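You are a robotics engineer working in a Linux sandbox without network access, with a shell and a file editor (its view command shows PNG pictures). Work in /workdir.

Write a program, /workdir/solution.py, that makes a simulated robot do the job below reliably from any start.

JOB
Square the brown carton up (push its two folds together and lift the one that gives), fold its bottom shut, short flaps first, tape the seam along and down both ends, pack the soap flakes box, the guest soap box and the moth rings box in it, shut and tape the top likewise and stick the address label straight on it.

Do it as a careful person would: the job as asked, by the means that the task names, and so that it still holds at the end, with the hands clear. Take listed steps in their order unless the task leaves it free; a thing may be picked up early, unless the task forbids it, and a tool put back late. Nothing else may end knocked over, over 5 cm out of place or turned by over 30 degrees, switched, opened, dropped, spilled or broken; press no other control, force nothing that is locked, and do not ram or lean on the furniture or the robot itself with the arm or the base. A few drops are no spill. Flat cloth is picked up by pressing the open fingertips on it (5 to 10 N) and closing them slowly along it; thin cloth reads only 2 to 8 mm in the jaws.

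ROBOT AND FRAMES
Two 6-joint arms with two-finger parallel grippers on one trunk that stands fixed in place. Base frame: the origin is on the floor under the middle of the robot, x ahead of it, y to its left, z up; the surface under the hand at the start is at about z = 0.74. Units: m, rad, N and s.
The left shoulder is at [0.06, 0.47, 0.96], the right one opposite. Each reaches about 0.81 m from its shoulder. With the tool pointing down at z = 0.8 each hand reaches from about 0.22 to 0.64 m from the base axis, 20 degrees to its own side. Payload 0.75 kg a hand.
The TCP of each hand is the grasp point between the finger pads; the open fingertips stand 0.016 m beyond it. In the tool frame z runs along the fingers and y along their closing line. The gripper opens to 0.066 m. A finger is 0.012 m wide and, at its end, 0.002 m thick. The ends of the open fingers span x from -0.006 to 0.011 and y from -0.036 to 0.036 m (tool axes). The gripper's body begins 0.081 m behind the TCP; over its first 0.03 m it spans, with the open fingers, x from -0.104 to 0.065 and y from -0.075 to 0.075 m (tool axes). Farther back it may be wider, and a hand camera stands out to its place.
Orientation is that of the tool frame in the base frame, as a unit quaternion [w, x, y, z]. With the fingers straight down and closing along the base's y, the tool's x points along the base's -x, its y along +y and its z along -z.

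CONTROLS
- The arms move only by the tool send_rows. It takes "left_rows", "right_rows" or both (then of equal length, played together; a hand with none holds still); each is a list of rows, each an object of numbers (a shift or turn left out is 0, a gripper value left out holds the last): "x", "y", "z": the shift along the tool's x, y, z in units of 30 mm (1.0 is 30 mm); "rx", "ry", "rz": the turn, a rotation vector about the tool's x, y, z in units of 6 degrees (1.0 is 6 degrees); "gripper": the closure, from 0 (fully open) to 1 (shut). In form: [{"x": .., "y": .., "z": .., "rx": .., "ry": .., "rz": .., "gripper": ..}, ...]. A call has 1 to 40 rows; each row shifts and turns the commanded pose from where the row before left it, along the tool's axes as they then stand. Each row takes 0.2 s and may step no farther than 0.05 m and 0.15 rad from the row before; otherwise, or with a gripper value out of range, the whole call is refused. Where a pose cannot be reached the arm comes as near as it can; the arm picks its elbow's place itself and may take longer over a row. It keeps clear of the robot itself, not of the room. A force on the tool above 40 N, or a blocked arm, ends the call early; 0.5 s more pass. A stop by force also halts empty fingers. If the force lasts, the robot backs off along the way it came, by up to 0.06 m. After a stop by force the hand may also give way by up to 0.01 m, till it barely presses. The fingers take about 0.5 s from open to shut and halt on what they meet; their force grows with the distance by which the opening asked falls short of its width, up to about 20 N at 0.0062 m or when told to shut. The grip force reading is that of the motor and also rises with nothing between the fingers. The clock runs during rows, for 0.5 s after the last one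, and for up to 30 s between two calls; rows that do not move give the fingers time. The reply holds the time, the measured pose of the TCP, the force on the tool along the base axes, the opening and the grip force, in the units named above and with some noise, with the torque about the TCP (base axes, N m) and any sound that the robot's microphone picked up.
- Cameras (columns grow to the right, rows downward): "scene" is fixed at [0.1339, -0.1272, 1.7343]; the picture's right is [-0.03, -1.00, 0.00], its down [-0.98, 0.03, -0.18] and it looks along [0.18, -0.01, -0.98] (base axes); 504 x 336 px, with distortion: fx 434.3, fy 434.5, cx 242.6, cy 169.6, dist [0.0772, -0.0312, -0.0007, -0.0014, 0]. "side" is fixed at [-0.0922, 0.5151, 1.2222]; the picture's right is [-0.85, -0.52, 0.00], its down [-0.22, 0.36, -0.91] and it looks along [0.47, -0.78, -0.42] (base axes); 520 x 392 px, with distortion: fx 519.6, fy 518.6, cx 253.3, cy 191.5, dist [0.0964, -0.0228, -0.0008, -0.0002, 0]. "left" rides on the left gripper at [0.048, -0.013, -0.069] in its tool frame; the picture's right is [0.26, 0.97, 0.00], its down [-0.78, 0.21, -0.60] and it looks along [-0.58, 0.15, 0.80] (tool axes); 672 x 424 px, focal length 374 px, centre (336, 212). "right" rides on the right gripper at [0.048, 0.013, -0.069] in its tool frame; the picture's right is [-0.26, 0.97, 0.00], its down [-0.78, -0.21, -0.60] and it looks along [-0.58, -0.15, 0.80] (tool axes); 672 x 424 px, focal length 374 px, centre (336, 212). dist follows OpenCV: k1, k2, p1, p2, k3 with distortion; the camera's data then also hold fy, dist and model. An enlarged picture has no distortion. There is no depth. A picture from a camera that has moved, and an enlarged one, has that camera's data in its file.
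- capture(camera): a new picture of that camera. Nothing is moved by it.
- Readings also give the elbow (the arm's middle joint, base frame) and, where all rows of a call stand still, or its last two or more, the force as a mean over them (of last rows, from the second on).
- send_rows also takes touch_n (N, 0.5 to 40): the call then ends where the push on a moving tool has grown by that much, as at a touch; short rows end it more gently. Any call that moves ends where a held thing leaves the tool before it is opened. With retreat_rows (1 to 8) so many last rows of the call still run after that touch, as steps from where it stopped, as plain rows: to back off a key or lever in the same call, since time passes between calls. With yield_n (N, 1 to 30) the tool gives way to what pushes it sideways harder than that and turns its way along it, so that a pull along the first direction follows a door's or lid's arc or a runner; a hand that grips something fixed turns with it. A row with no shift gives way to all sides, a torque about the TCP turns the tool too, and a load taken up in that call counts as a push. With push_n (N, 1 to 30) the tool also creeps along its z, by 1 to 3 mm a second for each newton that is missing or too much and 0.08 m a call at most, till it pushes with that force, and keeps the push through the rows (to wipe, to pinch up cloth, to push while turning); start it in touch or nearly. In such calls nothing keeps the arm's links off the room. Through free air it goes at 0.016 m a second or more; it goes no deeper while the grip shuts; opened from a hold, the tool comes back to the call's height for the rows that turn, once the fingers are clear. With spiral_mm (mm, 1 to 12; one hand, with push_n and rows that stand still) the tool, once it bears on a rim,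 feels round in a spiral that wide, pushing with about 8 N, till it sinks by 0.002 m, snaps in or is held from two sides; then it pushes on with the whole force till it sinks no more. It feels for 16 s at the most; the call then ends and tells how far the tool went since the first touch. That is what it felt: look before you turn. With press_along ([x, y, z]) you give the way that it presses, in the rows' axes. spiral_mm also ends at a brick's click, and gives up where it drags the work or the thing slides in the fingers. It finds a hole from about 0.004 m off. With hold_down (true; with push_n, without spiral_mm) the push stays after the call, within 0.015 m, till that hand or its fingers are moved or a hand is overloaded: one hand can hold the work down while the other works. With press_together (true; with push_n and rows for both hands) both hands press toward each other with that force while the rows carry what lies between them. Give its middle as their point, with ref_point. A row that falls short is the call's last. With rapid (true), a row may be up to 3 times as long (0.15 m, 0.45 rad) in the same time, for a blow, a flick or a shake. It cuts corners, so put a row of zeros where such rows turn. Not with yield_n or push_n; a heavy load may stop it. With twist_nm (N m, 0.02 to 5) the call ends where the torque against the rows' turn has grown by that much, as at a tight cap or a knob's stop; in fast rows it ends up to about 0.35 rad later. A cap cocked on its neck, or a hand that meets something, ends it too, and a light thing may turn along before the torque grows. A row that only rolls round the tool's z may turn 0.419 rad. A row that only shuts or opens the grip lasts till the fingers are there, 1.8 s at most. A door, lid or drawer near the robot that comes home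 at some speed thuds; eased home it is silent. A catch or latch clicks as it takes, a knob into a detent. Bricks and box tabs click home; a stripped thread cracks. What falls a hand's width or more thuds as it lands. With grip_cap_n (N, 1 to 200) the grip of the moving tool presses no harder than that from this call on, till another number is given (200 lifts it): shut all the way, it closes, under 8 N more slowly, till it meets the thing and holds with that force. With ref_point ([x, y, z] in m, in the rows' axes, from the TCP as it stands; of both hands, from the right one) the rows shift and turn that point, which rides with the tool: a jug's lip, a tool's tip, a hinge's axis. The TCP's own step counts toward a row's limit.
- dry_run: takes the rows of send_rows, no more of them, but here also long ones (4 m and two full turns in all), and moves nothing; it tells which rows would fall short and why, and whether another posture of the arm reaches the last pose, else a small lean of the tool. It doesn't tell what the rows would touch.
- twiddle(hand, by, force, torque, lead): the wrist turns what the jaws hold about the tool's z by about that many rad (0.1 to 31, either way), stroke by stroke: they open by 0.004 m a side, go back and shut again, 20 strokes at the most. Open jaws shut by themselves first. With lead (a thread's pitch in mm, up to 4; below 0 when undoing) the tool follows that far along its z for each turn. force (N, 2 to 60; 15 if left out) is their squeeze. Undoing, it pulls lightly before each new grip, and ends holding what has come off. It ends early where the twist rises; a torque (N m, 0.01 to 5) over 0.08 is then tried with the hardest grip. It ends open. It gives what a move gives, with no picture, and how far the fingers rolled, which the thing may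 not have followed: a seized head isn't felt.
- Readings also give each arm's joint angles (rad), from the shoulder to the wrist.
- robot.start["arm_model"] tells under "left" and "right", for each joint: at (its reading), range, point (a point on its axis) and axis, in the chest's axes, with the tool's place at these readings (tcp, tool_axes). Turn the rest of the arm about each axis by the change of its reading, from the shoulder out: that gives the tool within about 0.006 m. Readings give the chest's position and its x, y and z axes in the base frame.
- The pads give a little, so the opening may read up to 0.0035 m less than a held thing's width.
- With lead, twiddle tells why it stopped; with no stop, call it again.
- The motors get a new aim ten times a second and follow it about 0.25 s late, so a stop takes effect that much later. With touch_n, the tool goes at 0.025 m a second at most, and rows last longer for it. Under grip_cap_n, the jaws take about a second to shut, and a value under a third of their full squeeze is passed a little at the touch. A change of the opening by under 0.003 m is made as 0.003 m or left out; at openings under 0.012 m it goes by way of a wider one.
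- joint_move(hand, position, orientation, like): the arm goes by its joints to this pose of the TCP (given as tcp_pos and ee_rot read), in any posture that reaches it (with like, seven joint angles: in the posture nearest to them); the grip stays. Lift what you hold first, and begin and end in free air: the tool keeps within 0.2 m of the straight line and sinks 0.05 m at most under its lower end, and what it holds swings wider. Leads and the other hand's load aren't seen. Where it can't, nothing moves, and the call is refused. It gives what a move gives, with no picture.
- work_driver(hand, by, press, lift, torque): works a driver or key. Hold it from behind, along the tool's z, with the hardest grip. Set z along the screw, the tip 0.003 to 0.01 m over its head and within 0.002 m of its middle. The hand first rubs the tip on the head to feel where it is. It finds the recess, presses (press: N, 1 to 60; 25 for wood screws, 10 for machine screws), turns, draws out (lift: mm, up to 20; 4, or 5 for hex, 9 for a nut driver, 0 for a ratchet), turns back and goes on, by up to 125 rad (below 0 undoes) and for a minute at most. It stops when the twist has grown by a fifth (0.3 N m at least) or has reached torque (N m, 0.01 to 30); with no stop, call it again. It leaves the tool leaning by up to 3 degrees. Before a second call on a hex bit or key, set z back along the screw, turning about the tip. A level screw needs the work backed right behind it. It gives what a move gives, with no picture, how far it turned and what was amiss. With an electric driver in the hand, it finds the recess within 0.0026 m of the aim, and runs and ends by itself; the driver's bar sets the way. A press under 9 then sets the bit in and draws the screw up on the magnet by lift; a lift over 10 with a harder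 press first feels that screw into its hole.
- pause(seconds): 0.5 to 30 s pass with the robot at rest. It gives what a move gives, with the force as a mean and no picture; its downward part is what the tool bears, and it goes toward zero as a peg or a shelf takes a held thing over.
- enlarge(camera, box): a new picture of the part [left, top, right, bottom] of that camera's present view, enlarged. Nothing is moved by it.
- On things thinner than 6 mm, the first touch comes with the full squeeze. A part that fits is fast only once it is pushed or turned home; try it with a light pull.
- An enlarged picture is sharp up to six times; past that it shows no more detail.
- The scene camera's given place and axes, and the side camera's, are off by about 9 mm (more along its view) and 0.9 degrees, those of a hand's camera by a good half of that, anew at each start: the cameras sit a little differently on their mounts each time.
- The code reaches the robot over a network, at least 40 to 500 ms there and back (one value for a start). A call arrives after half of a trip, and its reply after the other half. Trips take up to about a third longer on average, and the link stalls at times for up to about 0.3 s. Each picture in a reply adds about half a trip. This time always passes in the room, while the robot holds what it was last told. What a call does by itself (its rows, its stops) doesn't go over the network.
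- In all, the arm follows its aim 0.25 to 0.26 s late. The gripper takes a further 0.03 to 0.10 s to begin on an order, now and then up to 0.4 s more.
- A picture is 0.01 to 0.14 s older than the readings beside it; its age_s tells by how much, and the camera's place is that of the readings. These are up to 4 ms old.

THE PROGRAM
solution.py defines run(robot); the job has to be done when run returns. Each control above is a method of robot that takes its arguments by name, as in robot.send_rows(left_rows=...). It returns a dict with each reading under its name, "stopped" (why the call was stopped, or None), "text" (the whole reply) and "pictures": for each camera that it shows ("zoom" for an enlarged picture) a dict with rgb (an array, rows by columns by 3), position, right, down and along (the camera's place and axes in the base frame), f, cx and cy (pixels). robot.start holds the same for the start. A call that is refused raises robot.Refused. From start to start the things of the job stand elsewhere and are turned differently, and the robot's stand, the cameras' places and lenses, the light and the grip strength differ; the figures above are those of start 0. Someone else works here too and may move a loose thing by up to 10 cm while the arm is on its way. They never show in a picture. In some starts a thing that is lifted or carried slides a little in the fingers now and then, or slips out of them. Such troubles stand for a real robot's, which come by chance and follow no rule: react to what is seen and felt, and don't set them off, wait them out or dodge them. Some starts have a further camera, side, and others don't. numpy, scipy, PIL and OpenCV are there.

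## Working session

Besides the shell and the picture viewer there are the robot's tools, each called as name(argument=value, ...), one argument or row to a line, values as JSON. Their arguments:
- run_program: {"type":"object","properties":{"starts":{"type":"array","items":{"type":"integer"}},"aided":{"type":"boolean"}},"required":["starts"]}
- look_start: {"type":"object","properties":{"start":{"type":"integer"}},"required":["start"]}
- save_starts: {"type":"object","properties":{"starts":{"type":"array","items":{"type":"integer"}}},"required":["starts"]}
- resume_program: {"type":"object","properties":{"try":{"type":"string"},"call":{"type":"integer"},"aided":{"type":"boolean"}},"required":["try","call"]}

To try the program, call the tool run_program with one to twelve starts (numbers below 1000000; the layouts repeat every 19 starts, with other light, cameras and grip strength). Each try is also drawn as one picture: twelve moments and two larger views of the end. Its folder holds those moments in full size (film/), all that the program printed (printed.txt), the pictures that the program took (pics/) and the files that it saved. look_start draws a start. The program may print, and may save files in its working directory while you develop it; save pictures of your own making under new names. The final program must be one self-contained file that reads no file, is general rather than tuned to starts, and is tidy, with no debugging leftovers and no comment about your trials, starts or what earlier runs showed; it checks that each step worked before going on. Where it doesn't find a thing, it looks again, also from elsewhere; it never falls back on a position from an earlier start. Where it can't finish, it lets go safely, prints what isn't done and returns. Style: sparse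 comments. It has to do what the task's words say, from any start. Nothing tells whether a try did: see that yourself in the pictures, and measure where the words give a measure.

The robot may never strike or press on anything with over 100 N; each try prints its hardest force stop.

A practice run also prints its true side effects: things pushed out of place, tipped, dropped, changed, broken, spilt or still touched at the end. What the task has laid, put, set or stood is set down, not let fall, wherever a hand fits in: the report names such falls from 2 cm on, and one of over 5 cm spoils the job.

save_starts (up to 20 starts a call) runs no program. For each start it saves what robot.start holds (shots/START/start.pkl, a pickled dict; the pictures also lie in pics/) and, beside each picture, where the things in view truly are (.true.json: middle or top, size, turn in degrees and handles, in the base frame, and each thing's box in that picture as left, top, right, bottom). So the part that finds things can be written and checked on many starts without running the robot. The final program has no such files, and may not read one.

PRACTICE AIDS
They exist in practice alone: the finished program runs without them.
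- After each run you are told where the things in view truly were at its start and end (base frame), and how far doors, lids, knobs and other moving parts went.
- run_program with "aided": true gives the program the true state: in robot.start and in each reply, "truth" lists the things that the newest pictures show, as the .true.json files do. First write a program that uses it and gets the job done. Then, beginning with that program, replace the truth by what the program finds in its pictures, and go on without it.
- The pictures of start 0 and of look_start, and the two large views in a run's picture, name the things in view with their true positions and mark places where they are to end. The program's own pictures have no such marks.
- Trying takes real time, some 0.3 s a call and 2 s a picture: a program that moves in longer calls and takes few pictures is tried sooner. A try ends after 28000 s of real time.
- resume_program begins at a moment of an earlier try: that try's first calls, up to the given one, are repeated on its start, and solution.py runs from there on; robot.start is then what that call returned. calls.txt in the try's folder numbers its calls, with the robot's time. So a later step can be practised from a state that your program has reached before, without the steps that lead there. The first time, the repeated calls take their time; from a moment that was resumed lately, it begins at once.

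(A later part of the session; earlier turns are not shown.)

```bash
cd /workdir && cat p/f_fitting.py p/h_planning.py p/i_survey.py
```

```text
# ---------------------------------------------------------------- fitting models to pictures

EDGE_LINES = np.array([(np.insert(signs, k, 0), np.eye(3)[k]) for k in range(3) for signs in itertools.product((-1, 1), repeat=2)])


class Edges:
    """Points on the edges of a model that a view should show, with the solid seen on either side of them."""

    def __init__(self, thing, view, spacing=0.01, cover=NOTHING):
        solids = thing.solids()
        eye = np.einsum('kij,kj->ki', solids[:, 1:4], view.eye - solids[:, 0])
        facing = (EDGE_LINES[:, 0] * eye[:, None] > solids[:, None, 4]).any(2)
        count = np.round(2 * solids[:, 4] @ EDGE_LINES[:, 1].T / spacing + 0.1).astype(int) * facing
        part, line = np.divmod(np.repeat(np.arange(count.size), count.ravel()), 12)
        along = np.concatenate([(np.arange(n) + 0.5) / n * 2 - 1 for n in count.ravel()])
        self.part, self.local = part, EDGE_LINES[line, 0] + EDGE_LINES[line, 1] * along[:, None]
        self.points = self.on(solids)
        across = cross(unit(self.points - view.eye), solids[part, 1 + line // 4])
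        self.across, pixels = unit(across + 1e-9), view.project(self.points)
        self.keep(view.inside(pixels, 6) & (norm(across) > 0.3))
        self.keep(~view.covered[tuple(view.project(self.points).astype(int).T[::-1])])
        self.keep(cast(view.eye, self.points, joined([solids, cover]))[2] > -0.0015)
        (one, normal_one, past_one), (two, normal_two, past_two) = (
            cast(view.eye, self.points + side * self.across, solids) for side in (-0.0007, 0.0007))
        self.sides, self.outer = np.column_stack([one, two]), (one < 0) != (two < 0)
        unlike = np.array([[a != b for a in thing.colours] for b in thing.colours])[one, two]
        crease = (np.abs((normal_one * normal_two).sum(1)) < 0.8) | (np.abs(past_one - past_two) > 0.02)
        self.outer |= unlike & (one >= 0)
        self.keep(self.outer | crease & (one >= 0))

    def keep(self, which):
        vars(self).update({key: value[which] for key, value in vars(self).items()})

    def on(self, solids):
        own = solids[self.part]
        return own[:, 0] + np.einsum('ni,nij->nj', self.local * own[:, 4], own[:, 1:4])

    def evidence(self, thing, view, offsets):
        """How much the picture looks like each edge, at even offsets across it."""
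        step = offsets[1] - offsets[0]
        pixel = np.median(norm(self.points - view.eye)) / view.f
        k = max(1, round(pixel / step))
        wide = offsets[0] + step * np.arange(-2 * k, len(offsets) + 2 * k)
        points = self.points[:, None] + wide[:, None] * self.across[:, None]
        tint = view.read(view.tints, points)
        slope = norm((tint[:, 3 * k:-k] - tint[:, k:-3 * k]) * [1.5, 1.5, 1])
        shares = {colour: view.read(view.share(colour), points) / 2 + 0.5 for colour in set(thing.colours)}
        shares, n = np.array([shares[colour] for colour in thing.colours]), np.arange(len(points))
        fits = 1.0
        for (own, other), part in zip((self.sides.T, self.sides.T[::-1]), (slice(0, -4 * k), slice(4 * k, None))):
            fits = fits * np.where(own[:, None] >= 0, shares[own, n], 1 - shares[other, n])[:, part]
        near_best = cv2.dilate(slope, np.ones((1, 4 * k + 1)))
        return (slope / (near_best + 1e-6)) ** 4 * slope / (slope + 0.08) * (0.1 + fits) * np.where(self.outer, 1, 0.6)[:, None]


def search(thing, views, reach, turn, cover=NOTHING):
    """The place and turn within some range at which the model's colours fit best, and how well, from -1 to 1."""
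    random, radius = np.random.default_rng(0), np.ptp(corners(thing.solids())[..., :2], axis=(0, 1)).max() / 2
    blur = min(max(reach / 3, 0.006), 0.025, 0.6 * radius)
    centre = thing.middle()
    shifts, turns = sweep(-reach, reach, blur / 2), sweep(-turn, turn, math.degrees(blur / radius) / 1.5)
    shifts = np.array(list(itertools.product(shifts, shifts, [0])))
    score, total = np.zeros((len(turns), len(shifts))), 1e-9
    for view in views:
        edges = Edges(thing, view, 0.006, cover)
        edges.keep(edges.outer)
        if len(edges.points) < 5:
            continue
        which = random.integers(len(edges.points), size=240)
        points = edges.points[which] + random.uniform(-1.5 * blur, 1.5 * blur, (240, 1)) * edges.across[which]
        hit = cast(view.eye, points, thing.solids())[0]
        colour_of, sign = np.where(hit < 0, edges.sides[which].max(1), hit), np.where(hit < 0, -1., 1.)
        weight = len(edges.points) / 240
        total += len(edges.points)
        for colour in set(thing.colours):
            own = np.array([colour == other for other in thing.colours])[colour_of]
            for i, angle in enumerate(turns if own.any() else ()):
                spots = centre + (points[own] - centre) @ rot(Z, angle).T + shifts[:, None]
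                score[i] += weight * view.read(view.share(colour), spots) @ sign[own]
    score = score / total - 0.01 * norm(shifts) / reach - 0.01 * np.abs(turns)[:, None] / turn
    i, j = np.unravel_index(score.argmax(), score.shape)
    x, y, _ = centre + shifts[j] + rot(Z, turns[i]) @ (thing.at() - centre)
    thing = thing.but(x=x, y=y, yaw=thing.yaw + turns[i])
    if blur > 0.008:
        return search(thing, views, blur * 0.9, math.degrees(blur / radius), cover)
    return thing, score[i, j]


Fit = collections.namedtuple('Fit', 'thing share score')


def refine(thing, views, spread, cover=NOTHING):
    """Fits the values named in spread to the pictures' edges; tells the share of the outline found, and a score of all edges."""
    keys, first = list(spread), vec(*(getattr(thing, key) for key in spread))
    doubt = vec(*spread.values(), *(0.001 if view.name in HANDS else 0.002 for view in views for _ in 'uv'))
    change = np.zeros(len(doubt))
    for reach, blurs in ((0.012, (0.005, 0.003)), (0.006, (0.002, 0.0012)), (0.004, (0.001, 0.0007))):
        offsets, rows, evidence, outer = np.linspace(-reach, reach, 25), [], [], []
        nudged = [thing.but(**{key: getattr(thing, key) + 0.01 * spread[key]}).solids() for key in keys]
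        for i, view in enumerate(views):
            edges = Edges(thing, view, cover=cover)
            if len(edges.points) > 3:
                J = np.zeros((len(edges.points), len(doubt)))
                J[:, :len(keys)] = np.transpose([((edges.on(solids) - edges.points) * edges.across).sum(1) / 0.01 for solids in nudged])
                own = slice(len(keys) + 2 * i, len(keys) + 2 * i + 2)
                J[:, own] = edges.across @ view.axes[:, :2] * doubt[own]
                edges.points = edges.points + edges.across * (J[:, own] @ change[own])[:, None]
                rows.append(J)
                evidence.append(edges.evidence(thing, view, offsets))
                outer.append(edges.outer)
        if not rows:
            return Fit(thing, 0.0, 0.0)
        J, evidence, outer, step = np.concatenate(rows), np.concatenate(evidence), np.concatenate(outer), 0 * change
        for blur in np.repeat(blurs, 5):
            likely = evidence * np.exp(-0.5 * ((offsets - (J @ step)[:, None]) / blur) ** 2)
            mass = likely.sum(1) + 1e-9
            weighted = J.T * (mass / (mass + 0.4)) / (3 * blur) ** 2
            step = np.linalg.solve(weighted @ J + np.eye(len(doubt)), weighted @ (likely @ offsets / mass) - change)
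        change += step
        thing = thing.but(**dict(zip(keys, first + (change * doubt)[:len(keys)])))
    found = (evidence * (np.abs(offsets - (J @ step)[:, None]) < 0.002)).max(1) > 0.25
    return Fit(thing, found[outer].sum() / (outer.sum() + 5), found.sum() - 0.5 * len(found))


def best_fit(guesses, views, cover=NOTHING):
    return max((refine(guess, views, guess.doubts, cover) for guess in guesses), key=lambda fit: fit.score)


def locate(thing, views, cover):
    """Fits a thing near where it is thought to be and, unless that fits well, within a hand's length of there."""
    fits = []
    for reach, turn in ((0.018, 8), (0.13, 45)):
        fits.append(best_fit([search(thing, views, reach, turn, cover)[0]], views, cover))
        if fits[-1].share > 0.8:
            break
    return max(fits, key=lambda fit: fit.score)


def fit_flaps(carton, views, cover):
    """Tries each flap of a standing carton at all its likely angles."""
    for side in ('near', 'far', 'left', 'right') * 2:
        angles = getattr(carton, side), -25, 0, 25, 50, 88
        fit = best_fit([carton.but(**{side: angle}) for angle in angles], views, cover)
        carton = fit.thing
    return fit


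def bare_ends(c, views):
    """The halves of the seam on which, or below whose end, no tape is seen."""
    bare = []
    for end, sign in SIDE.items():
        lane = [(x, 0.002, Z) for x in sweep(0, 0.096, 0.008)] + [(0.1085, -z, sign * c.ex) for z in sweep(0.008, 0.036, 0.007)]
        points = np.array([[c.at(sign * x, y, z) for y in (-0.012, 0.012, -0.045, 0.045)] for x, z, _ in lane])
        normals, taped = np.array([normal for *_, normal in lane]), False
        for view in views:
            tint = view.read(cv2.blur(view.tints, (3, 3)), points)[..., :2] @ unit(vec(*ORANGE[:2]))
            clear = view.read(np.float32(~view.covered), points).min(1) > 0.9
            facing = (unit(view.eye - points[:, 0]) * normals).sum(1) > 0.3
            taped = taped | clear & facing & (tint[:, :2].min(1) - tint[:, 2:].mean(1) > 0.16)
        if not taped.all():
            bare.insert(0, end)
    return bare


# ---------------------------------------------------------------- choosing variants and places

ENOUGH = 0.015
Choice = collections.namedtuple('Choice', 'thing slack needs cost')


def rate(room, stroke, floor=-1.0):
    """Gives a stroke its roomiest variant and joint path, and tells its slack; anything below the floor is as bad."""
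    hand, tool, best = stroke.hand, stroke.tool(), floor
    stroke.path = None
    for rank, variant in enumerate(stroke.make.variants):
        cap = ENOUGH - 0.0003 * rank
        if best >= cap:
            break
        poses = [pose for phase in stroke.phases(variant).values() for pose in phase]
        for q in postures(hand, fill({hand: poses}, 0.04, 0.3)[hand]):
            q -= 2 * np.pi * np.round((q.max(0) + q.min(0)) / (4 * np.pi))
            if min(cap, spare_reach(q - room.arms.offset[hand])) > best:
                slack = min(cap, room.slack(hand, thinned(q), tool, stroke.touches())) - 0.0001 * (q[0, 4] < 0)
                if slack > best:
                    best, stroke.variant, stroke.path = slack, variant, q
    stroke.slack = best
    return best


def thinned(q, spacing=0.025):
    way = np.r_[0, np.cumsum(norm(np.diff(q, axis=0) * LEVER))]
    return q[np.r_[np.unique(way // spacing, return_index=True)[1], -1]]


def rate_all(room, needs, floor=-1.0, order=None):
    """The least slack among needs: strokes, solids that the carton sweeps, or plain numbers."""
    least, order = ENOUGH, order or list(range(len(needs)))
    for i in list(order):
        need = needs[i]
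        least = min(least, rate(room, need, floor) if isinstance(need, Stroke) else
                    room.spare(need, ('carton',)) if isinstance(need, np.ndarray) else need)
        if least <= floor:
            order.insert(0, order.pop(order.index(i)))
            break
    return least


def best_of(room, options, needs, found=None):
    """The best of (cost, option) pairs by the slack of what each needs, less its cost."""
    best, order = found or Choice(None, -1.0, [], 0), []
    for cost, option in sorted(options, key=lambda pair: pair[0]):
        if ENOUGH - 0.003 - cost <= best.slack - best.cost:
            break
        wanted = needs(option)
        order = order or list(range(len(wanted)))
        floor = best.slack - best.cost + cost
        slack = rate_all(room, wanted, floor, order)
        if slack > floor + 1e-9:
            best = Choice(option, slack, wanted, cost)
    if best.thing is None:
        raise Trouble('no place within reach')
    return best


def best_place(room, wish, needs, turning=1):
    """Searches around a wished place, from coarse to fine."""
    def around(centre, xs, ys, turns):
        for dx, dy, turn in itertools.product(xs, ys, np.unique(turning * turns)):
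            thing = centre.but(x=centre.x + dx, y=centre.y + dy, yaw=centre.yaw + turn)
            yield 0.04 * norm(thing.at() - wish.at()) + 0.0002 * abs(thing.yaw - wish.yaw), thing
    best = best_of(room, around(wish, sweep(-0.048, 0.072, 0.024), sweep(-0.105, 0.105, 0.035), vec(0, -12, 12)), needs)
    for size in (1, 1, 0.5):
        best = best_of(room, around(best.thing, *(size * vec(0, -step, step) for step in (0.01, 0.016, 6))), needs, best)
    return best


def on_table(room, carton):
    return corners(carton.solids()[::3])[..., 0].min() - room.near_edge - 0.008


def needs_to_square(room, c):
    square = c.but(wall=90)
    return [on_table(room, c), joined([c.solids(), square.solids(), c.but(wall=45).solids()]),
            Stroke(brace, 'left', square), Stroke(lift_fold, 'right', c), Stroke(stop_fold, 'left', c)]


def needs_to_shut(room, c):
    return [on_table(room, c), c.solids(), *(Stroke(make, 'left', c) for make in (pinch_long, hold_short, hold_long)),
            *(Stroke(make, 'right', c) for make in (span_shorts, push_long))]


def needs_to_pack(room, c):
    boxes = [Box(name=name, size=size, x=0.35, y=0.3, yaw=-90) for name, (size, _) in BOXES.items()]
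    return [c.flaps(-58, -58).solids(), *(Stroke(pack_box, 'left', box, c) for box in boxes), *needs_to_shut(room, c.flaps(-26, -23)),
            *(Stroke(make, hand, c) for make in (spread_long, spread_short) for hand in HANDS)]


def needs_to_tape(room, c):
    held = HeldGun(z=0.006)
    return [on_table(room, c), c.solids(), Stroke(tape_right, 'right', c, held), Stroke(tape_left, 'right', c, held),
            Stroke(hold_edge, 'left', c), Stroke(hold_end, 'left', c)]


def clamping(start, via, end, turn):
    return [Stroke(carry, hand, start, via, end, turn) for hand in HANDS]


def needs_to_carry(start, via, end, turn):
    return [carry_sweep(start, via, end, turn), *clamping(start, via, end, turn)]


def needs_to_shift(room, make, hands, start, end):
    """For one of the ways to move the carton without turning it over."""
    if make is carry:
        return needs_to_carry(start, start, end, 0)
    way = joined(start.towards(end, share).solids() for share in (0.33, 0.67, 1))
    return [room.spare(way, ('carton', 'platform')), *(Stroke(make, hand, start, end) for hand in hands)]


def label_spot(c):
    return Label(x=c.at(0, LABEL_SIDE)[0], y=c.at(0, LABEL_SIDE)[1], z=c.z, height=c.height + 0.0035, yaw=c.yaw - 90)


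def needs_to_label(room, c, label):
    return [on_table(room, c), c.solids(), Stroke(take_label, 'left', label, c), Stroke(press_label, 'right', c, label_spot(c))]


def plan_places(room, flat, label):
    """A choice of where the carton is to be for each step."""
    plan = {}
    inverted = flat.but(lying=False, wall=90, legs=0).flaps(0, 0)
    upright = inverted.but(legs=90)

    def choose(name, carton, x, y, needs):
        plan[name] = best_place(room, carton.but(x=x, y=y, yaw=-90), needs)
        return plan[name].thing
    shut = choose('bottom', inverted.but(wall=84, left=44), 0.335, -0.02, lambda c: needs_to_shut(room, c))
    lying = choose('square', flat.but(lying=True, wall=2, legs=0).flaps(0, 0), 0.35, -0.03,
                   lambda c: needs_to_square(room, c) + clamping(c.but(wall=85), shut, shut, 90)).but(wall=85, left=45)
    choose('stand', lying, *lying.towards(shut, 0.5).at()[:2], lambda via: needs_to_carry(lying, via, shut, 90))
    pack = choose('top', upright, 0.335, -0.02, lambda c: needs_to_pack(room, c))
    taped = choose('bottom tape', inverted.flaps(90, 90), 0.33, -0.11, lambda c: needs_to_tape(room, c))
    choose('turn over', taped, 0.34, -0.1, lambda via: needs_to_carry(via, via, pack, 180))
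    taped = choose('top tape', upright.flaps(90, 90), 0.33, -0.11, lambda c: needs_to_tape(room, c))
    choose('label', taped, taped.x, taped.y, lambda c: needs_to_label(room, c, label))
    return plan


def swept(needs):
    """What the needs pass through near the table."""
    solids = joined(need if isinstance(need, np.ndarray) else arm_shape(need.hand, thinned(need.path), need.tool()).reshape(-1, 5, 3)
                    for need in needs if not isinstance(need, float))
    return solids[corners(solids)[..., 2].min(1) < TABLE + 0.11]


def parking(room, box, carton, busy):
    """A choice of a spot where a box is out of the way of what is busy, and from where it can be packed."""
    def options():
        for x, y, yaw in itertools.product(sweep(room.near_edge + 0.04, 0.62, 0.025), sweep(0.1, room.left_edge - 0.04, 0.025),
                                           (-90, 0, -180, -45, -135, 90)):
            yield 0.01 * math.hypot(x - 0.35, y - 0.3), box.but(x=x, y=y, yaw=yaw)

    def needs(spot):
        solids = spot.solids()
        x, y, _ = corners(solids)[0].T
        return [min(x.min() - room.near_edge, room.left_edge - y.max()) - 0.005, gaps(solids[None], busy).min() - 0.015,
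                room.spare(solids, (box.name,)) - 0.015, Stroke(park_box, 'left', spot, spot), Stroke(pack_box, 'left', spot, carton)]
    return best_of(room, options(), needs)


# ---------------------------------------------------------------- finding things

TABLE_TOP = (0.001, 0.001, (0, 1), (-0.6, 0.3))
CELL = 0.005


def table_grid(z):
    return np.stack(np.meshgrid(np.arange(0.1, 0.8, CELL), np.arange(-0.9, 0.9, CELL), [z], indexing='ij'), -1)[:, :, 0]


def nearest_views(thing, views, count):
    """The views that show most of a thing, the steep and close ones first."""
    points = corners(thing.solids()).reshape(-1, 3)

    def worth(view):
        pixels, line = view.project(points), view.eye - points.mean(0)
        seen = (~view.covered[tuple(pixels[view.inside(pixels)].astype(int).T[::-1])]).sum() / len(points)
        return seen ** 2 * unit(line)[2] ** 2 * min(view.f / norm(line), 900)
    return sorted(views, key=worth)[-count:]


def find(variants, views, turn, cover=NOTHING):
    """Looks anywhere on the table for a thing, in any of some variants. Gives the best fit."""
    points = corners(variants[0].solids()).reshape(-1, 3)
    grid, window = table_grid(points[:, 2].max() - 0.005), int(np.ptp(points[:, :2], axis=0).min() / CELL)
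    likely = grid[..., 0] > 0.18
    for colour in set(variants[0].colours):
        shares = np.array([view.read(view.share(colour), grid) for view in views])
        likely = likely * cv2.blur(np.maximum(shares, 0).sum(0) / (np.abs(shares).sum(0) + 0.5), (window, window))
    best = Fit(variants[0], 0.0, 0.0)
    for _ in range(4):
        spot = grid[np.unravel_index(likely.argmax(), likely.shape)]
        likely[norm(grid - spot) < 0.08] = 0
        for thing in variants:
            x, y, _ = spot + thing.at() - thing.middle()
            guess = thing.but(x=x, y=y)
            guess = search(guess, nearest_views(guess, views, 4), 0.06, turn, cover)[0]
            best = max(best, refine(guess, nearest_views(guess, views, 6), guess.doubts, cover), key=lambda fit: fit.share)
        if best.share > 0.55:
            break
    return best


def table_edges(views, solids):
    """How near to the robot and how far to its left the table is seen to reach."""
    grid = table_grid(TABLE)
    shares = np.array([view.read(cv2.blur(view.share(TABLE_TOP), (7, 7)), grid) for view in views])
    local = np.einsum('xyki,kji->xykj', grid[:, :, None] - solids[:, 0], solids[:, 1:4])
    free = (np.abs(local) > solids[:, 4] + 0.03).any(3).all(2)
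    on, seen = (shares.max(0) > 0.5) & free, (np.abs(shares).max(0) > 0.5) & free
    x, y = grid[:, 0, 0], grid[0, :, 1]
    across, ahead = (y > -0.45) & (y < 0.35), (x > 0.27) & (x < 0.6)
    off_rows = on[:, across].sum(1) < 0.45 * seen[:, across].sum(1)
    off_columns = on[ahead].sum(0) <= 0.45 * seen[ahead].sum(0)
    return x[off_rows & (x < 0.33)].max(initial=0.17) + CELL, y[off_columns & (y > 0.3)].min(initial=0.7)


def leaflet_solids(points):
    """The leaning leaflet from the points that lie on one slope, as wide as they allow; None if there are too few."""
    points, lean, best = points[(points[:, 0] > 0.42) & (points[:, 2] > TABLE + 0.02)], 30, (25, None, None)
    for yaw in sweep(-35, 35, 0.5):
        axes = rot(Z, yaw) @ rot(Y, lean)
        depth = (points - TABLE * Z) @ axes[:, 0]
        close = np.abs(depth[:, None] - depth) < 0.004
        if close.sum(1).max(initial=0) > best[0]:
            best = close.sum(1).max(), axes, points[close[close.sum(1).argmax()]]
    if best[1] is None:
        return None
    local = (best[2] - TABLE * Z) @ best[1]
    depth, (low, high) = np.median(local[:, 0]), np.percentile(local[:, 1], [1, 99])
    foot = depth * sin(lean) / cos(lean)
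    return placed(block((depth, min(high - 0.42, low), foot), (depth + 0.12, max(low + 0.42, high), foot + 0.31)), TABLE * Z, best[1])


def survey(views, points):
    """All the things of the job by name, the leaflet's solids and the table's edges."""
    wanted = [([Carton(yaw=-90)], 45), ([Feeder(yaw=-90)], 45), ([Gun(yaw=yaw) for yaw in (0, -35, 35)], 25)]
    wanted += [([Box(name=name, size=size, colours=[colour])], 90) for name, (size, colour) in BOXES.items()]
    things = {}
    for variants, turn in wanted:
        thing, share, _ = find(variants, views, turn)
        things[thing.name] = thing
        if share < 0.4:
            raise Trouble(f'the {thing.name} was not found')
    close = [view for view in views if view.name in HANDS]
    level = np.median([refine(thing, nearest_views(thing, close, 10), dict(PLACE, z=0.006)).thing.z
                       for thing in things.values() if not isinstance(thing, (Carton, Gun))])
    for thing in things.values():
        thing.become(refine(thing.but(z=level), nearest_views(thing, views, 8), PLACE).thing)
    leaflet = leaflet_solids(points)
    if leaflet is None:
        raise Trouble('the leaflet was not found')
    return things, leaflet, table_edges(views, joined(thing.bulk() for thing in things.values()))
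```

```bash
cd /workdir && cat p/g_strokes.py
```

```text
# ---------------------------------------------------------------- strokes: what one hand does in a step

class Stroke:
    """Named phases of poses, made anew from the things as they were last seen, in one of several variants."""

    def __init__(self, make, hand, *things):
        self.make, self.hand, self.things = make, hand, things
        self.variant, self.path, self.slack = make.variants[0], None, None

    def phases(self, variant=None):
        return self.make(self.hand, *self.things, **(variant or self.variant))

    def __getitem__(self, phase):
        return self.phases()[phase]

    def touches(self):
        return [self.things[0].name if name == 'box' else name for name in self.make.touches]

    def tool(self):
        loads = [thing.load() for thing in self.things if isinstance(thing, HeldGun)]
        return joined([hand_shape(self.hand, self.make.width), *loads])


def stroke(width=OPEN, touches=('carton',), **choices):
    def declare(make):
        make.width, make.touches = width, touches
        make.variants = [dict(zip(choices, values)) for values in itertools.product(*choices.values())]
        make.variants.sort(key=lambda variant: sum(choices[key].index(value) for key, value in variant.items()))
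        return make
    return declare


def leaning(out, lean):
    """The direction of fingers that point down while the hand leans out."""
    return -Z * cos(lean) - out * sin(lean)


def raised(pose, by):
    return moved(pose, by * Z)


@stroke(touches=(), side=(0, -25, 25), steep=(48, 60), flip=(1, -1))
def watch(hand, thing, side, steep, flip):
    """Aims the hand's camera at a thing from its own side."""
    line = rot(Z, side) @ vec(0, -SIDE[hand] * cos(steep), sin(steep))
    return dict(start=[looking(hand, thing.middle() + 0.38 * line, thing.middle(), flip * Z)])


@stroke(lean=(25, 0, 42), sign=(1, -1))
def drag(hand, carton, target, lean, sign):
    """Both open fingertips press on the middle of the flat or folded carton and take it along."""
    along, depth = (0.075, 0.005) if carton.lying else (0, -0.001)

    def pose(c):
        axes = frame(leaning(SIDE[hand] * c.ex, lean), sign * c.ey)
        return tip_at(c.at(along, 0, depth + 0.0045 * sin(lean)), axes)
    first, last, clear = pose(carton), pose(target), 0.016 if carton.lying else 0.055
    return dict(start=[raised(first, clear + 0.045)], near=[raised(first, clear)], press=[first],
                go=[pose(carton.towards(target, share)) for share in sweep(0, 1, 0.25)],
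                away=[raised(last, clear + 0.045)])


def slanted(out, lean):
    return frame_x(leaning(out, lean), out * cos(lean) - Z * sin(lean))


@stroke(lean=(25, 12, 35))
def slide(hand, carton, target, lean):
    """One of two hands that take the flat carton between them by its folds."""
    def pose(c, gap, up=0.0):
        fold = (-0.108 - gap, 0, 0.001 + up) if hand == 'left' else (0.258 + gap, 0, 0.004 + up)
        return tip_at(c.at(*fold) + 0.009 * sin(lean) * Z, slanted(SIDE[hand] * c.ex, lean), x=-0.001)
    return dict(start=[pose(carton, 0.014, 0.06)], near=[pose(carton, 0.012, 0.014)], down=[pose(carton, 0.01)],
                clamp=[pose(carton, -0.003)],
                go=[moved(pose(carton.towards(target, share), -0.003), -0.7 * share * CLAMP_DRIFT) for share in sweep(0, 1, 0.25)],
                free=[pose(target, 0.012)], away=[pose(target, 0.014, 0.06)])


def wall_angles(c):
    """Where the walls stand now, and the angles at which to feel while they come apart."""
    first = c.wall if c.wall > 10 else 2
    return first, [angle for angle in (8, 20, 32) if angle > first], sweep(min(max(first, 32) + 4, 86), 90, 4.5)


@stroke()
def stop_fold(hand, c):
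    """Holds the fold that stays on the table."""
    def pose(angle, gap=0.0):
        lean = np.interp(angle, [25, 85], [3, 52])
        return tip_at(c.at(-0.105 - gap, 0, -0.001 + 0.009 * sin(lean)), slanted(-c.ex, lean), x=-0.001)
    first, opening, rest = wall_angles(c)
    return dict(start=[raised(pose(first, 0.012 + 0.03 * sin(first)), 0.06)], near=[raised(pose(first, 0.01), 0.012)],
                down=[pose(first, 0.008)], squeeze=[pose(first)], open=[*map(pose, opening)], upright=[*map(pose, rest)],
                away=[raised(pose(90, 0.03), 0.02), raised(pose(60, 0.08), 0.1)])


@stroke(lean=(30, 18))
def lift_fold(hand, c, lean):
    """Pushes the other fold toward it and lifts it over."""
    def pose(angle, gap=0.0):
        fold = vec(0.213 + 0.147 * cos(angle), 0.004 + 0.147 * sin(angle))
        x, z = fold + gap * unit(fold)
        depth = np.interp(angle, [20, 70], [0.0025, 0.005])
        return tip_at(c.at(x - 0.105, 0, z - np.interp(angle, [50, 90], [0, 0.008])),
                      slanted(c.ex, np.interp(angle, [30, 90], [lean, -10])), x=-0.001 - 0.42 * depth, depth=depth)
    first, opening, rest = wall_angles(c)
    return dict(start=[raised(pose(first, 0.014), 0.055)], near=[raised(pose(first, 0.012), 0.012)],
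                down=[pose(first, 0.012)], squeeze=[pose(first, -0.012 if opening else -0.004)],
                open=[pose(angle, -0.0133 + angle / 6000) for angle in opening],
                upright=[pose(angle, -0.005) for angle in rest],
                lift=[raised(pose(90, -0.005), 0.03)], away=[raised(pose(90, 0.02), 0.08)])


@stroke(0, swing=(30, 10), dip=(0.2, 0.45), sign=(1, -1))
def brace(hand, c, swing, dip, sign):
    """Folds a short bottom flap in while the carton lies, so that it keeps the walls from springing back."""
    def pose(angle, off=0.0):
        off, turn = off + 0.003, swing * angle / 100
        point = c.at(-0.1035 + 0.06 * sin(angle) - off * cos(angle), -0.05 - 0.06 * cos(angle) - off * sin(angle), 0.1)
        return tip_at(point, frame_x(c.axes @ vec(cos(turn), sin(turn), -dip), -sign * Z))
    return dict(start=[pose(0, 0.07)], near=[pose(0, 0.008)], fold=[pose(angle) for angle in sweep(0, 100, 8)],
                away=[pose(angle, 0.006) for angle in sweep(90, 10, 20)] + [pose(0, 0.06)])


# Arms that press toward each other yield forward.
CLAMP_DRIFT = 0.005 * X


def carried(start, via, end, turn, share, up=0.0):
    """The middle of the carton's walls and its attitude on its way to via, rolled toward the robot there, and on to the end."""
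    place, roll = start.towards(via, min(share, 1)).towards(end, max(share - 2, 0)), -turn * np.clip(share - 1, 0, 1)
    middle = 0.078 * Z if start.lying else -HEIGHT / 2 * Z
    lowest = ((corners(start.shape()) - middle) @ rot(X, roll)[2]).min()
    return vec(place.x, place.y, place.z - lowest + up), place.axes @ rot(X, roll), middle


def carry_shares(turn):
    return [0, 0.5, *sweep(1, 2, 10 / max(turn, 10)), 2.5, 3]


def carry_sweep(start, via, end, turn):
    ways = (carried(start, via, end, turn, share, 0.02) for share in carry_shares(turn))
    return joined(placed(start.shape(), centre - axes @ middle, axes) for centre, axes, middle in ways)


@stroke(twist=(-18, 18, 0, -36, 36), tilt=(7, 0, 14), sign=(1, -1))
def carry(hand, start, via, end, turn, twist, tilt, sign, squeeze=-0.004):
    """One of two hands that clamp the carton between its end walls."""
    def pose(share, gap, up=0.0):
        centre, axes, _ = carried(start, via, end, turn, share, up)
        centre = centre - CLAMP_DRIFT * (gap < 0 and share + up > 0)
        out, lean = SIDE[hand] * X, tilt * (1 - 2 * np.clip(share - 1, 0, 1) * (turn == 180))
        if start.lying:
            grip, tool = 0.022 * Z, frame(-out * cos(tilt - 7) + Y * sin(tilt - 7) * np.clip(share - 1, 0, 1), sign * Z)
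        else:
            grip, tool = (-0.012 if turn else 0.012) * Z, frame_x(leaning(out, 90 - lean), rot(X, twist) @ Z * sign)
        return tip_at(centre + axes @ (grip + out * (0.108 + gap)), axes @ tool)
    return dict(start=[pose(0, 0.05, 0.12)], near=[pose(0, 0.045, 0.03), pose(0, 0.025)], clamp=[pose(0, squeeze)],
                lift=[pose(0, squeeze, 0.02)], go=[pose(share, squeeze, 0.02) for share in carry_shares(turn)],
                lower=[pose(3, squeeze)], free=[pose(3, 0.025)], away=[pose(3, 0.045, 0.03), pose(3, 0.05, 0.12)])


def straddling(c, side, along, lean, tilt, sign):
    """One open finger folds a flap while the other comes down outside its wall and holds the carton back."""
    out = c.out(side)
    axes = frame(leaning(out, lean) * cos(tilt) + c.ex * sin(tilt), sign * (out * cos(lean) - Z * sin(lean)))
    return lambda angle, off=0.0: tip_at(c.on_flap(side, angle, OPEN * cos(lean) - 0.0055, off) + along, axes, y=-sign * 0.034)


@stroke(sign=(1, -1))
def hold_short(hand, c, sign):
    pose, rest = straddling(c, 'left', 0.032 * c.ey, 48, 0, sign), min(c.left, 60)
    return dict(start=[raised(pose(rest, 0.028), 0.06)], near=[pose(rest, 0.014)],
                half=[pose(angle) for angle in np.linspace(rest - 10, max(rest, 40), 11)],
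                fold=[pose(angle) for angle in np.linspace(max(rest, 40), 97, 9)],
                away=[moved(pose(97), 0.02 * Z - 0.03 * c.ex), moved(pose(97), 0.11 * Z - 0.08 * c.ex)])


@stroke()
def span_shorts(hand, c):
    """Folds the right flap with one finger; then each finger holds one short flap down."""
    def pose(angle, off=0.0, inward=0.0, lean=12):
        point = c.on_flap('right', angle, 0.055, off) + 0.032 * c.ey - inward * c.ex
        return tip_at(point, frame(leaning(c.ex, max(lean, 8 - angle)), -c.ex), y=-0.033)
    rest = min(c.right, 60)
    return dict(start=[raised(pose(rest, 0.02), 0.07)], near=[pose(rest, 0.014)],
                half=[pose(angle) for angle in np.linspace(rest - 10, max(rest, 40), 11)],
                fold=[pose(angle) for angle in np.linspace(max(rest, 40), 92, 9)],
                span=[pose(92, 0, 0.0185), pose(98, 0, 0.022, 0)],
                away=[raised(pose(98, 0, 0.022, 0), 0.02), pose(90, 0.1, -0.05, 30)])


@stroke(0.05, sign=(1, -1))
def pinch_long(hand, c, sign):
    """Takes the near flap by its end and rolls it about its crease, which puts no push on the carton."""
    def pose(angle, lead=0.0, back=0.0):
        roll = angle + lead
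        axes = frame(c.ex * cos(15) - (Z * cos(roll) + c.ey * sin(roll)) * sin(15), sign * (c.ey * cos(roll) - Z * sin(roll)))
        return tip_at(c.on_flap('near', angle, 0.056, -0.0017) - (0.083 + back) * c.ex, axes)
    rest = min(c.near, 42)
    return dict(start=[raised(pose(rest, 0, 0.075), 0.04)], near=[pose(rest, 0, 0.05)], around=[pose(rest)],
                fold=[pose(angle, min(angle - rest, 14)) for angle in sweep(rest, 72, 4.5)],
                back=[pose(angle) for angle in sweep(65, 42, 8)],
                away=[pose(42, 0, 0.06), moved(pose(42, 0, 0.06), 0.05 * (Z - c.ey))])


@stroke(sign=(1, -1))
def hold_long(hand, c, sign):
    pose, rest = straddling(c, 'near', -0.05 * c.ex, 22, 22, sign), min(c.near, 60)
    return dict(start=[moved(pose(rest, 0.04), 0.04 * Z - 0.05 * c.ex)], near=[pose(rest - 8, 0.025), pose(rest - 5, 0.006)],
                fold=[pose(angle) for angle in sweep(rest - 5, 98, 6.5)],
                away=[pose(75, 0.01), pose(50, 0.03), moved(pose(50, 0.03), 0.05 * Z - 0.04 * c.ex)])


@stroke(0, sign=(1, -1))
def push_long(hand, c, sign):
    axes, rest = frame_x(c.axes @ vec(-0.61, -0.18, -0.77), sign * Z), min(c.far, 60)

    def pose(angle, off=0.0):
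        return tip_at(c.on_flap('far', angle, 0.057, off + 0.003) - 0.04 * c.ex, axes)
    return dict(start=[moved(pose(rest, 0.03), 0.08 * Z + 0.04 * c.ex)], near=[raised(pose(rest, 0.025), 0.04), pose(rest, 0.016)],
                fold=[pose(angle) for angle in sweep(rest - 12, 96, 6.5)],
                away=[raised(pose(75), 0.02), raised(pose(65), 0.06), moved(pose(65), 0.09 * Z + 0.06 * c.ex)])


def spreading(hand, c, side, lean):
    out = SIDE[hand] * c.ex

    def pose(angle):
        return tip_at(c.on_flap(side, angle, 0.058, -0.0067), frame_x(leaning(out, lean), -out))
    inside = max(getattr(c, side), 0) + 16
    return dict(start=[moved(pose(inside), 0.08 * Z + 0.03 * out)], near=[raised(pose(inside), 0.035)], enter=[pose(inside)],
                bend=[pose(angle) for angle in sweep(16, -58, 6.5)],
                away=[*map(pose, (-45, -30, -12)), moved(pose(-12), 0.06 * Z + 0.02 * out), moved(pose(-12), 0.09 * Z + 0.05 * out)])


@stroke(0)
def spread_short(hand, c):
    return spreading(hand, c, hand, 20)


@stroke(0)
def spread_long(hand, c):
    return spreading(hand, c, {'left': 'near', 'right': 'far'}[hand], 35)


def handling(box, entry, target, tilt, offset, over, side):
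    """Grips a box from above and sets it down elsewhere; the target's turn says how the hand stands there."""
    def pose(b, up=0.0):
        return tip_at(b.at(0, offset, b.size[2] - 0.016 + up), b.axes @ rot(X, tilt) @ frame(-Z, -X))
    box = box.but(yaw=target.yaw + side + wrap(box.yaw - target.yaw - side, 90 if box.size[0] == box.size[1] else 180))
    return dict(start=[pose(box, 0.085)], near=[pose(box, 0.036)], around=[pose(box)], lift=[pose(box, over)],
                go=[pose(box.towards(entry, share), over) for share in sweep(0, 1, 0.25)], over=[pose(target, 0.62 * over)],
                above=[pose(target, 0.012)], down=[pose(target)], out=[pose(target, 0.03)],
                away=[pose(target, 0.62 * over), pose(entry, over)])


@stroke(touches=('box',), tilt=(0, 15, -15), side=(45, -45, 135, -135))
def park_box(hand, box, target, tilt, side):
    return handling(box, target, target, tilt, 0, 0.1, side)


# Where a box goes in the carton, how the hand tilts, and how far off the middle it grips.
PACKING = {'soap flakes box': (0.039, 0.014, 14, 0), 'guest soap box': (-0.037, -0.027, 0, 0.004),
           'moth rings box': (-0.035, 0.042, 18, -0.002)}


def packed(box, c, along=None):
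    x, y, _ = c.at(along or PACKING[box.name][0], PACKING[box.name][1])
    return box.but(x=x, y=y, yaw=c.yaw, height=0.008)


@stroke(touches=('carton', 'box'), side=(45, -45, 135, -135))
def pack_box(hand, box, c, side):
    return handling(box, packed(box, c, -0.045), packed(box, c), *PACKING[box.name][2:], 0.185, side)


def gun_arc(gun, angle, tilt):
    """The hand's pose on the handle when the gun is raised about its roller end."""
    ahead, up = 0.241 * (1 - cos(angle)) + 0.03 * sin(angle), 0.241 * sin(angle) - 0.03 * (1 - cos(angle))
    return gun.at(ahead, 0, up + 0.006), gun.axes @ rot(Y, -tilt) @ DOWN


def hanging(gun, tilt=0):
    return vec(0.35, gun.y, 1.09), rot(Y, -tilt) @ DOWN


@stroke(touches=('tape gun',))
def take_gun(hand, gun):
    """The gun swings down in the grip as it is raised; the hand tilts to meet it."""
    grip = gun_arc(gun, 0, 0)
    return dict(start=[raised(grip, 0.13)], near=[raised(grip, 0.05)], around=[grip],
                lift=[gun_arc(gun, angle, min(0.6 * angle, 38)) for angle in sweep(0, 66, 6)],
                hang=[raised(gun_arc(gun, 66, 38), 0.06), hanging(gun, -24), hanging(gun)])


@stroke(0.02, touches=('tape gun',))
def align_gun(hand, gun, held):
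    """Tilting lets the gun's weight turn it back in line with the fingers."""
    return dict(start=[hanging(gun)], tilt=[hanging(gun, math.copysign(26, held.swing)), hanging(gun)])


@stroke(touches=('tape gun',), tilt=(20, 30))
def lay_gun(hand, gun, swing, tilt):
    first = 90 - tilt - swing
    touch = gun_arc(gun, first, tilt)
    return dict(start=[hanging(gun)], near=[raised(touch, 0.06), raised(touch, 0.012)], touch=[touch],
                lay=[raised(gun_arc(gun, angle, tilt * angle / first), -0.002) for angle in sweep(first, 0, 5)],
                away=[raised(gun_arc(gun, 0, 0), 0.12)])


WALL_PRESSES = sweep(-0.003, 0.024, 0.003)


def rolling(c, held, x, z, lean, facing, press, give=6.2, skew=0.0):
    """The roller pressed on a place of the seam's line, on a face from 0 (left wall) by 90 (top) to 180 (right wall)."""
    def axes(angle):
        pull = rot(Z, skew) @ c.ex
        return np.column_stack([leaning(pull, angle), Z * sin(angle) - pull * cos(angle), cross(Z, pull)])
    roller = c.at(x, 0, z) + (Z * sin(facing) - c.ex * cos(facing)) * (0.0125 - press)
    origin, turn = held.but(give=0).in_hand()
    R = axes(lean - give) @ turn.T
    return roller - axes(lean) @ Gun.ROLLER - R @ origin + 0.006 * Z, R


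@stroke(0.02, touches=('tape gun',))
def show_gun(hand, c, held):
    return dict(start=[rolling(c, held, 0.1, 0.1, 45, 90, 0, 0)])


def holding(c, along, turn, lean, sign):
    axes = c.axes @ rot(Z, turn) @ frame(leaning(-X, lean), sign * Y)
    return lambda up, across=0.0: tip_at(c.at(along, across, up), axes)


@stroke(sign=(1, -1))
def hold_end(hand, c, sign):
    """Holds both long flaps down at the left end."""
    pose = holding(c, -0.08, 0, 42, sign)
    clear = moved(pose(0.11), -0.02 * c.ex)
    return dict(start=[clear], near=[pose(0.065)], press=[pose(-0.012)], away=[pose(0.04), clear])


@stroke(sign=(1, -1))
def hold_edge(hand, c, sign):
    """Holds the carton down by its near flap, clear of the seam."""
    pose = holding(c, -0.035, 80, 47, sign)
    return dict(start=[pose(0.08, -0.1)], near=[pose(0.025, -0.052)], press=[pose(-0.025, -0.052)],
                away=[pose(0.02, -0.052), pose(0.08, -0.1)])


@stroke(0.02, touches=('carton', 'tape gun'))
def tape_right(hand, c, held):
    """From the middle of the seam to the right end and down that wall."""
    pose = functools.partial(rolling, c, held)
    return dict(start=[pose(0.1, 0.1, 45, 90, 0, 0)], near=[pose(-0.02, 0.045, 45, 90, 0, 0), pose(-0.02, 0.015, 45, 90, 0, 0)],
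                press=[pose(-0.02, 0.0015, 45, 90, 0.012)],
                top=[pose(x, 0.0015, np.interp(x, [0.03, 0.108], [45, 60]), 90, 0.012) for x in sweep(-0.02, 0.108, 0.01)],
                edge=[pose(0.122, 0.004, 65, 135, 0, 4), pose(0.118, -0.02, 80, 180, 0, -4.3)],
                land=[pose(0.108, -0.02, 80, 180, press, -4.3) for press in WALL_PRESSES],
                wall=[pose(0.108, -0.052, 80, 180, press, -4.3) for press in WALL_PRESSES[::-1]],
                away=[pose(0.16, -0.02, 60, 180, 0, 0), pose(0.2, 0.05, 35, 180, 0, 0)])


@stroke(0.02, touches=('carton', 'tape gun'))
def tape_left(hand, c, held):
    """Up the left wall and along the seam, onto the first strip."""
    pose = functools.partial(rolling, c, held)
    return dict(start=[pose(0.06, 0.06, 33, 90, 0, 0)],
                near=[pose(-0.135, 0.035, 28, 0, 0, 0), pose(-0.118, -0.04, 17, 0, 0, 0, -5)],
                press=[pose(-0.108, -0.04, 16, 0, 0.018, skew=-5)],
                wall=[pose(-0.108, z, np.interp(z, [-0.04, 0], [16, 21]), 0, 0.018, skew=-5) for z in sweep(-0.04, 0, 0.005)],
                edge=[pose(-0.108, 0.0015, 21, facing, 0.018 - 0.008 * facing / 90, skew=-5 * cos(facing))
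                      for facing in sweep(11, 90, 12)],
                top=[pose(x, 0.0015, np.interp(x, [-0.108, 0], [21, 30]), 90, 0.012) for x in sweep(-0.1, 0, 0.01)],
                away=[pose(0.1, 0.08, 40, 90, 0, 0)])


LABEL_SIDE = -0.03


@stroke(0.026, touches=('carton', 'label feeder'), sign=(1, -1), turn=(-25, -5, -45))
def take_label(hand, label, c, sign, turn):
    """Pinches the end that juts out of the feeder, and lays the label's other end down first."""
    def pose(point, way, pitch, back=0.0):
        axes = rot(cross(Z, way), pitch) @ frame(rot(Z, turn) @ way, sign * Z)
        return tip_at(point - back * axes[:, 2], axes)
    end, spot, way = label.at(0, -0.042), c.at(-0.042, LABEL_SIDE, 0.002), c.ex
    high = max(spot[2] + 0.07 - end[2], 0.06)
    return dict(start=[raised(pose(end, label.ey, 12, 0.06), 0.06)], near=[pose(end, label.ey, 12, 0.04)],
                around=[pose(end, label.ey, 12)], peel=[raised(pose(end, label.ey, 12, 0.02), 0.03)],
                go=[raised(pose(end, label.ey, 12, 0.03), high), raised(pose(spot, way, 28), 0.07)],
                lay=[raised(pose(spot, way, 28), 0.012)],
                out=[moved(pose(spot, way, 28), 0.012 * Z - 0.035 * way)],
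                away=[moved(pose(spot, way, 28), 0.08 * Z - 0.08 * way)])


@stroke(0.04, sign=(1, -1), lean=(25, 10))
def press_label(hand, c, label, sign, lean):
    axes = frame(leaning(c.ex, lean), sign * c.ey)
    phases = dict(start=[tip_at(label.at(0, 0.07, 0.08), axes)])
    for i, along in enumerate((0.04, 0.015, -0.015, -0.04)):
        above = tip_at(label.at(0, along, 0.016), axes)
        phases.update({f'above {i}': [above], f'press {i}': [raised(above, -0.023)], f'lift {i}': [above]})
    return dict(phases, away=phases['start'])
```

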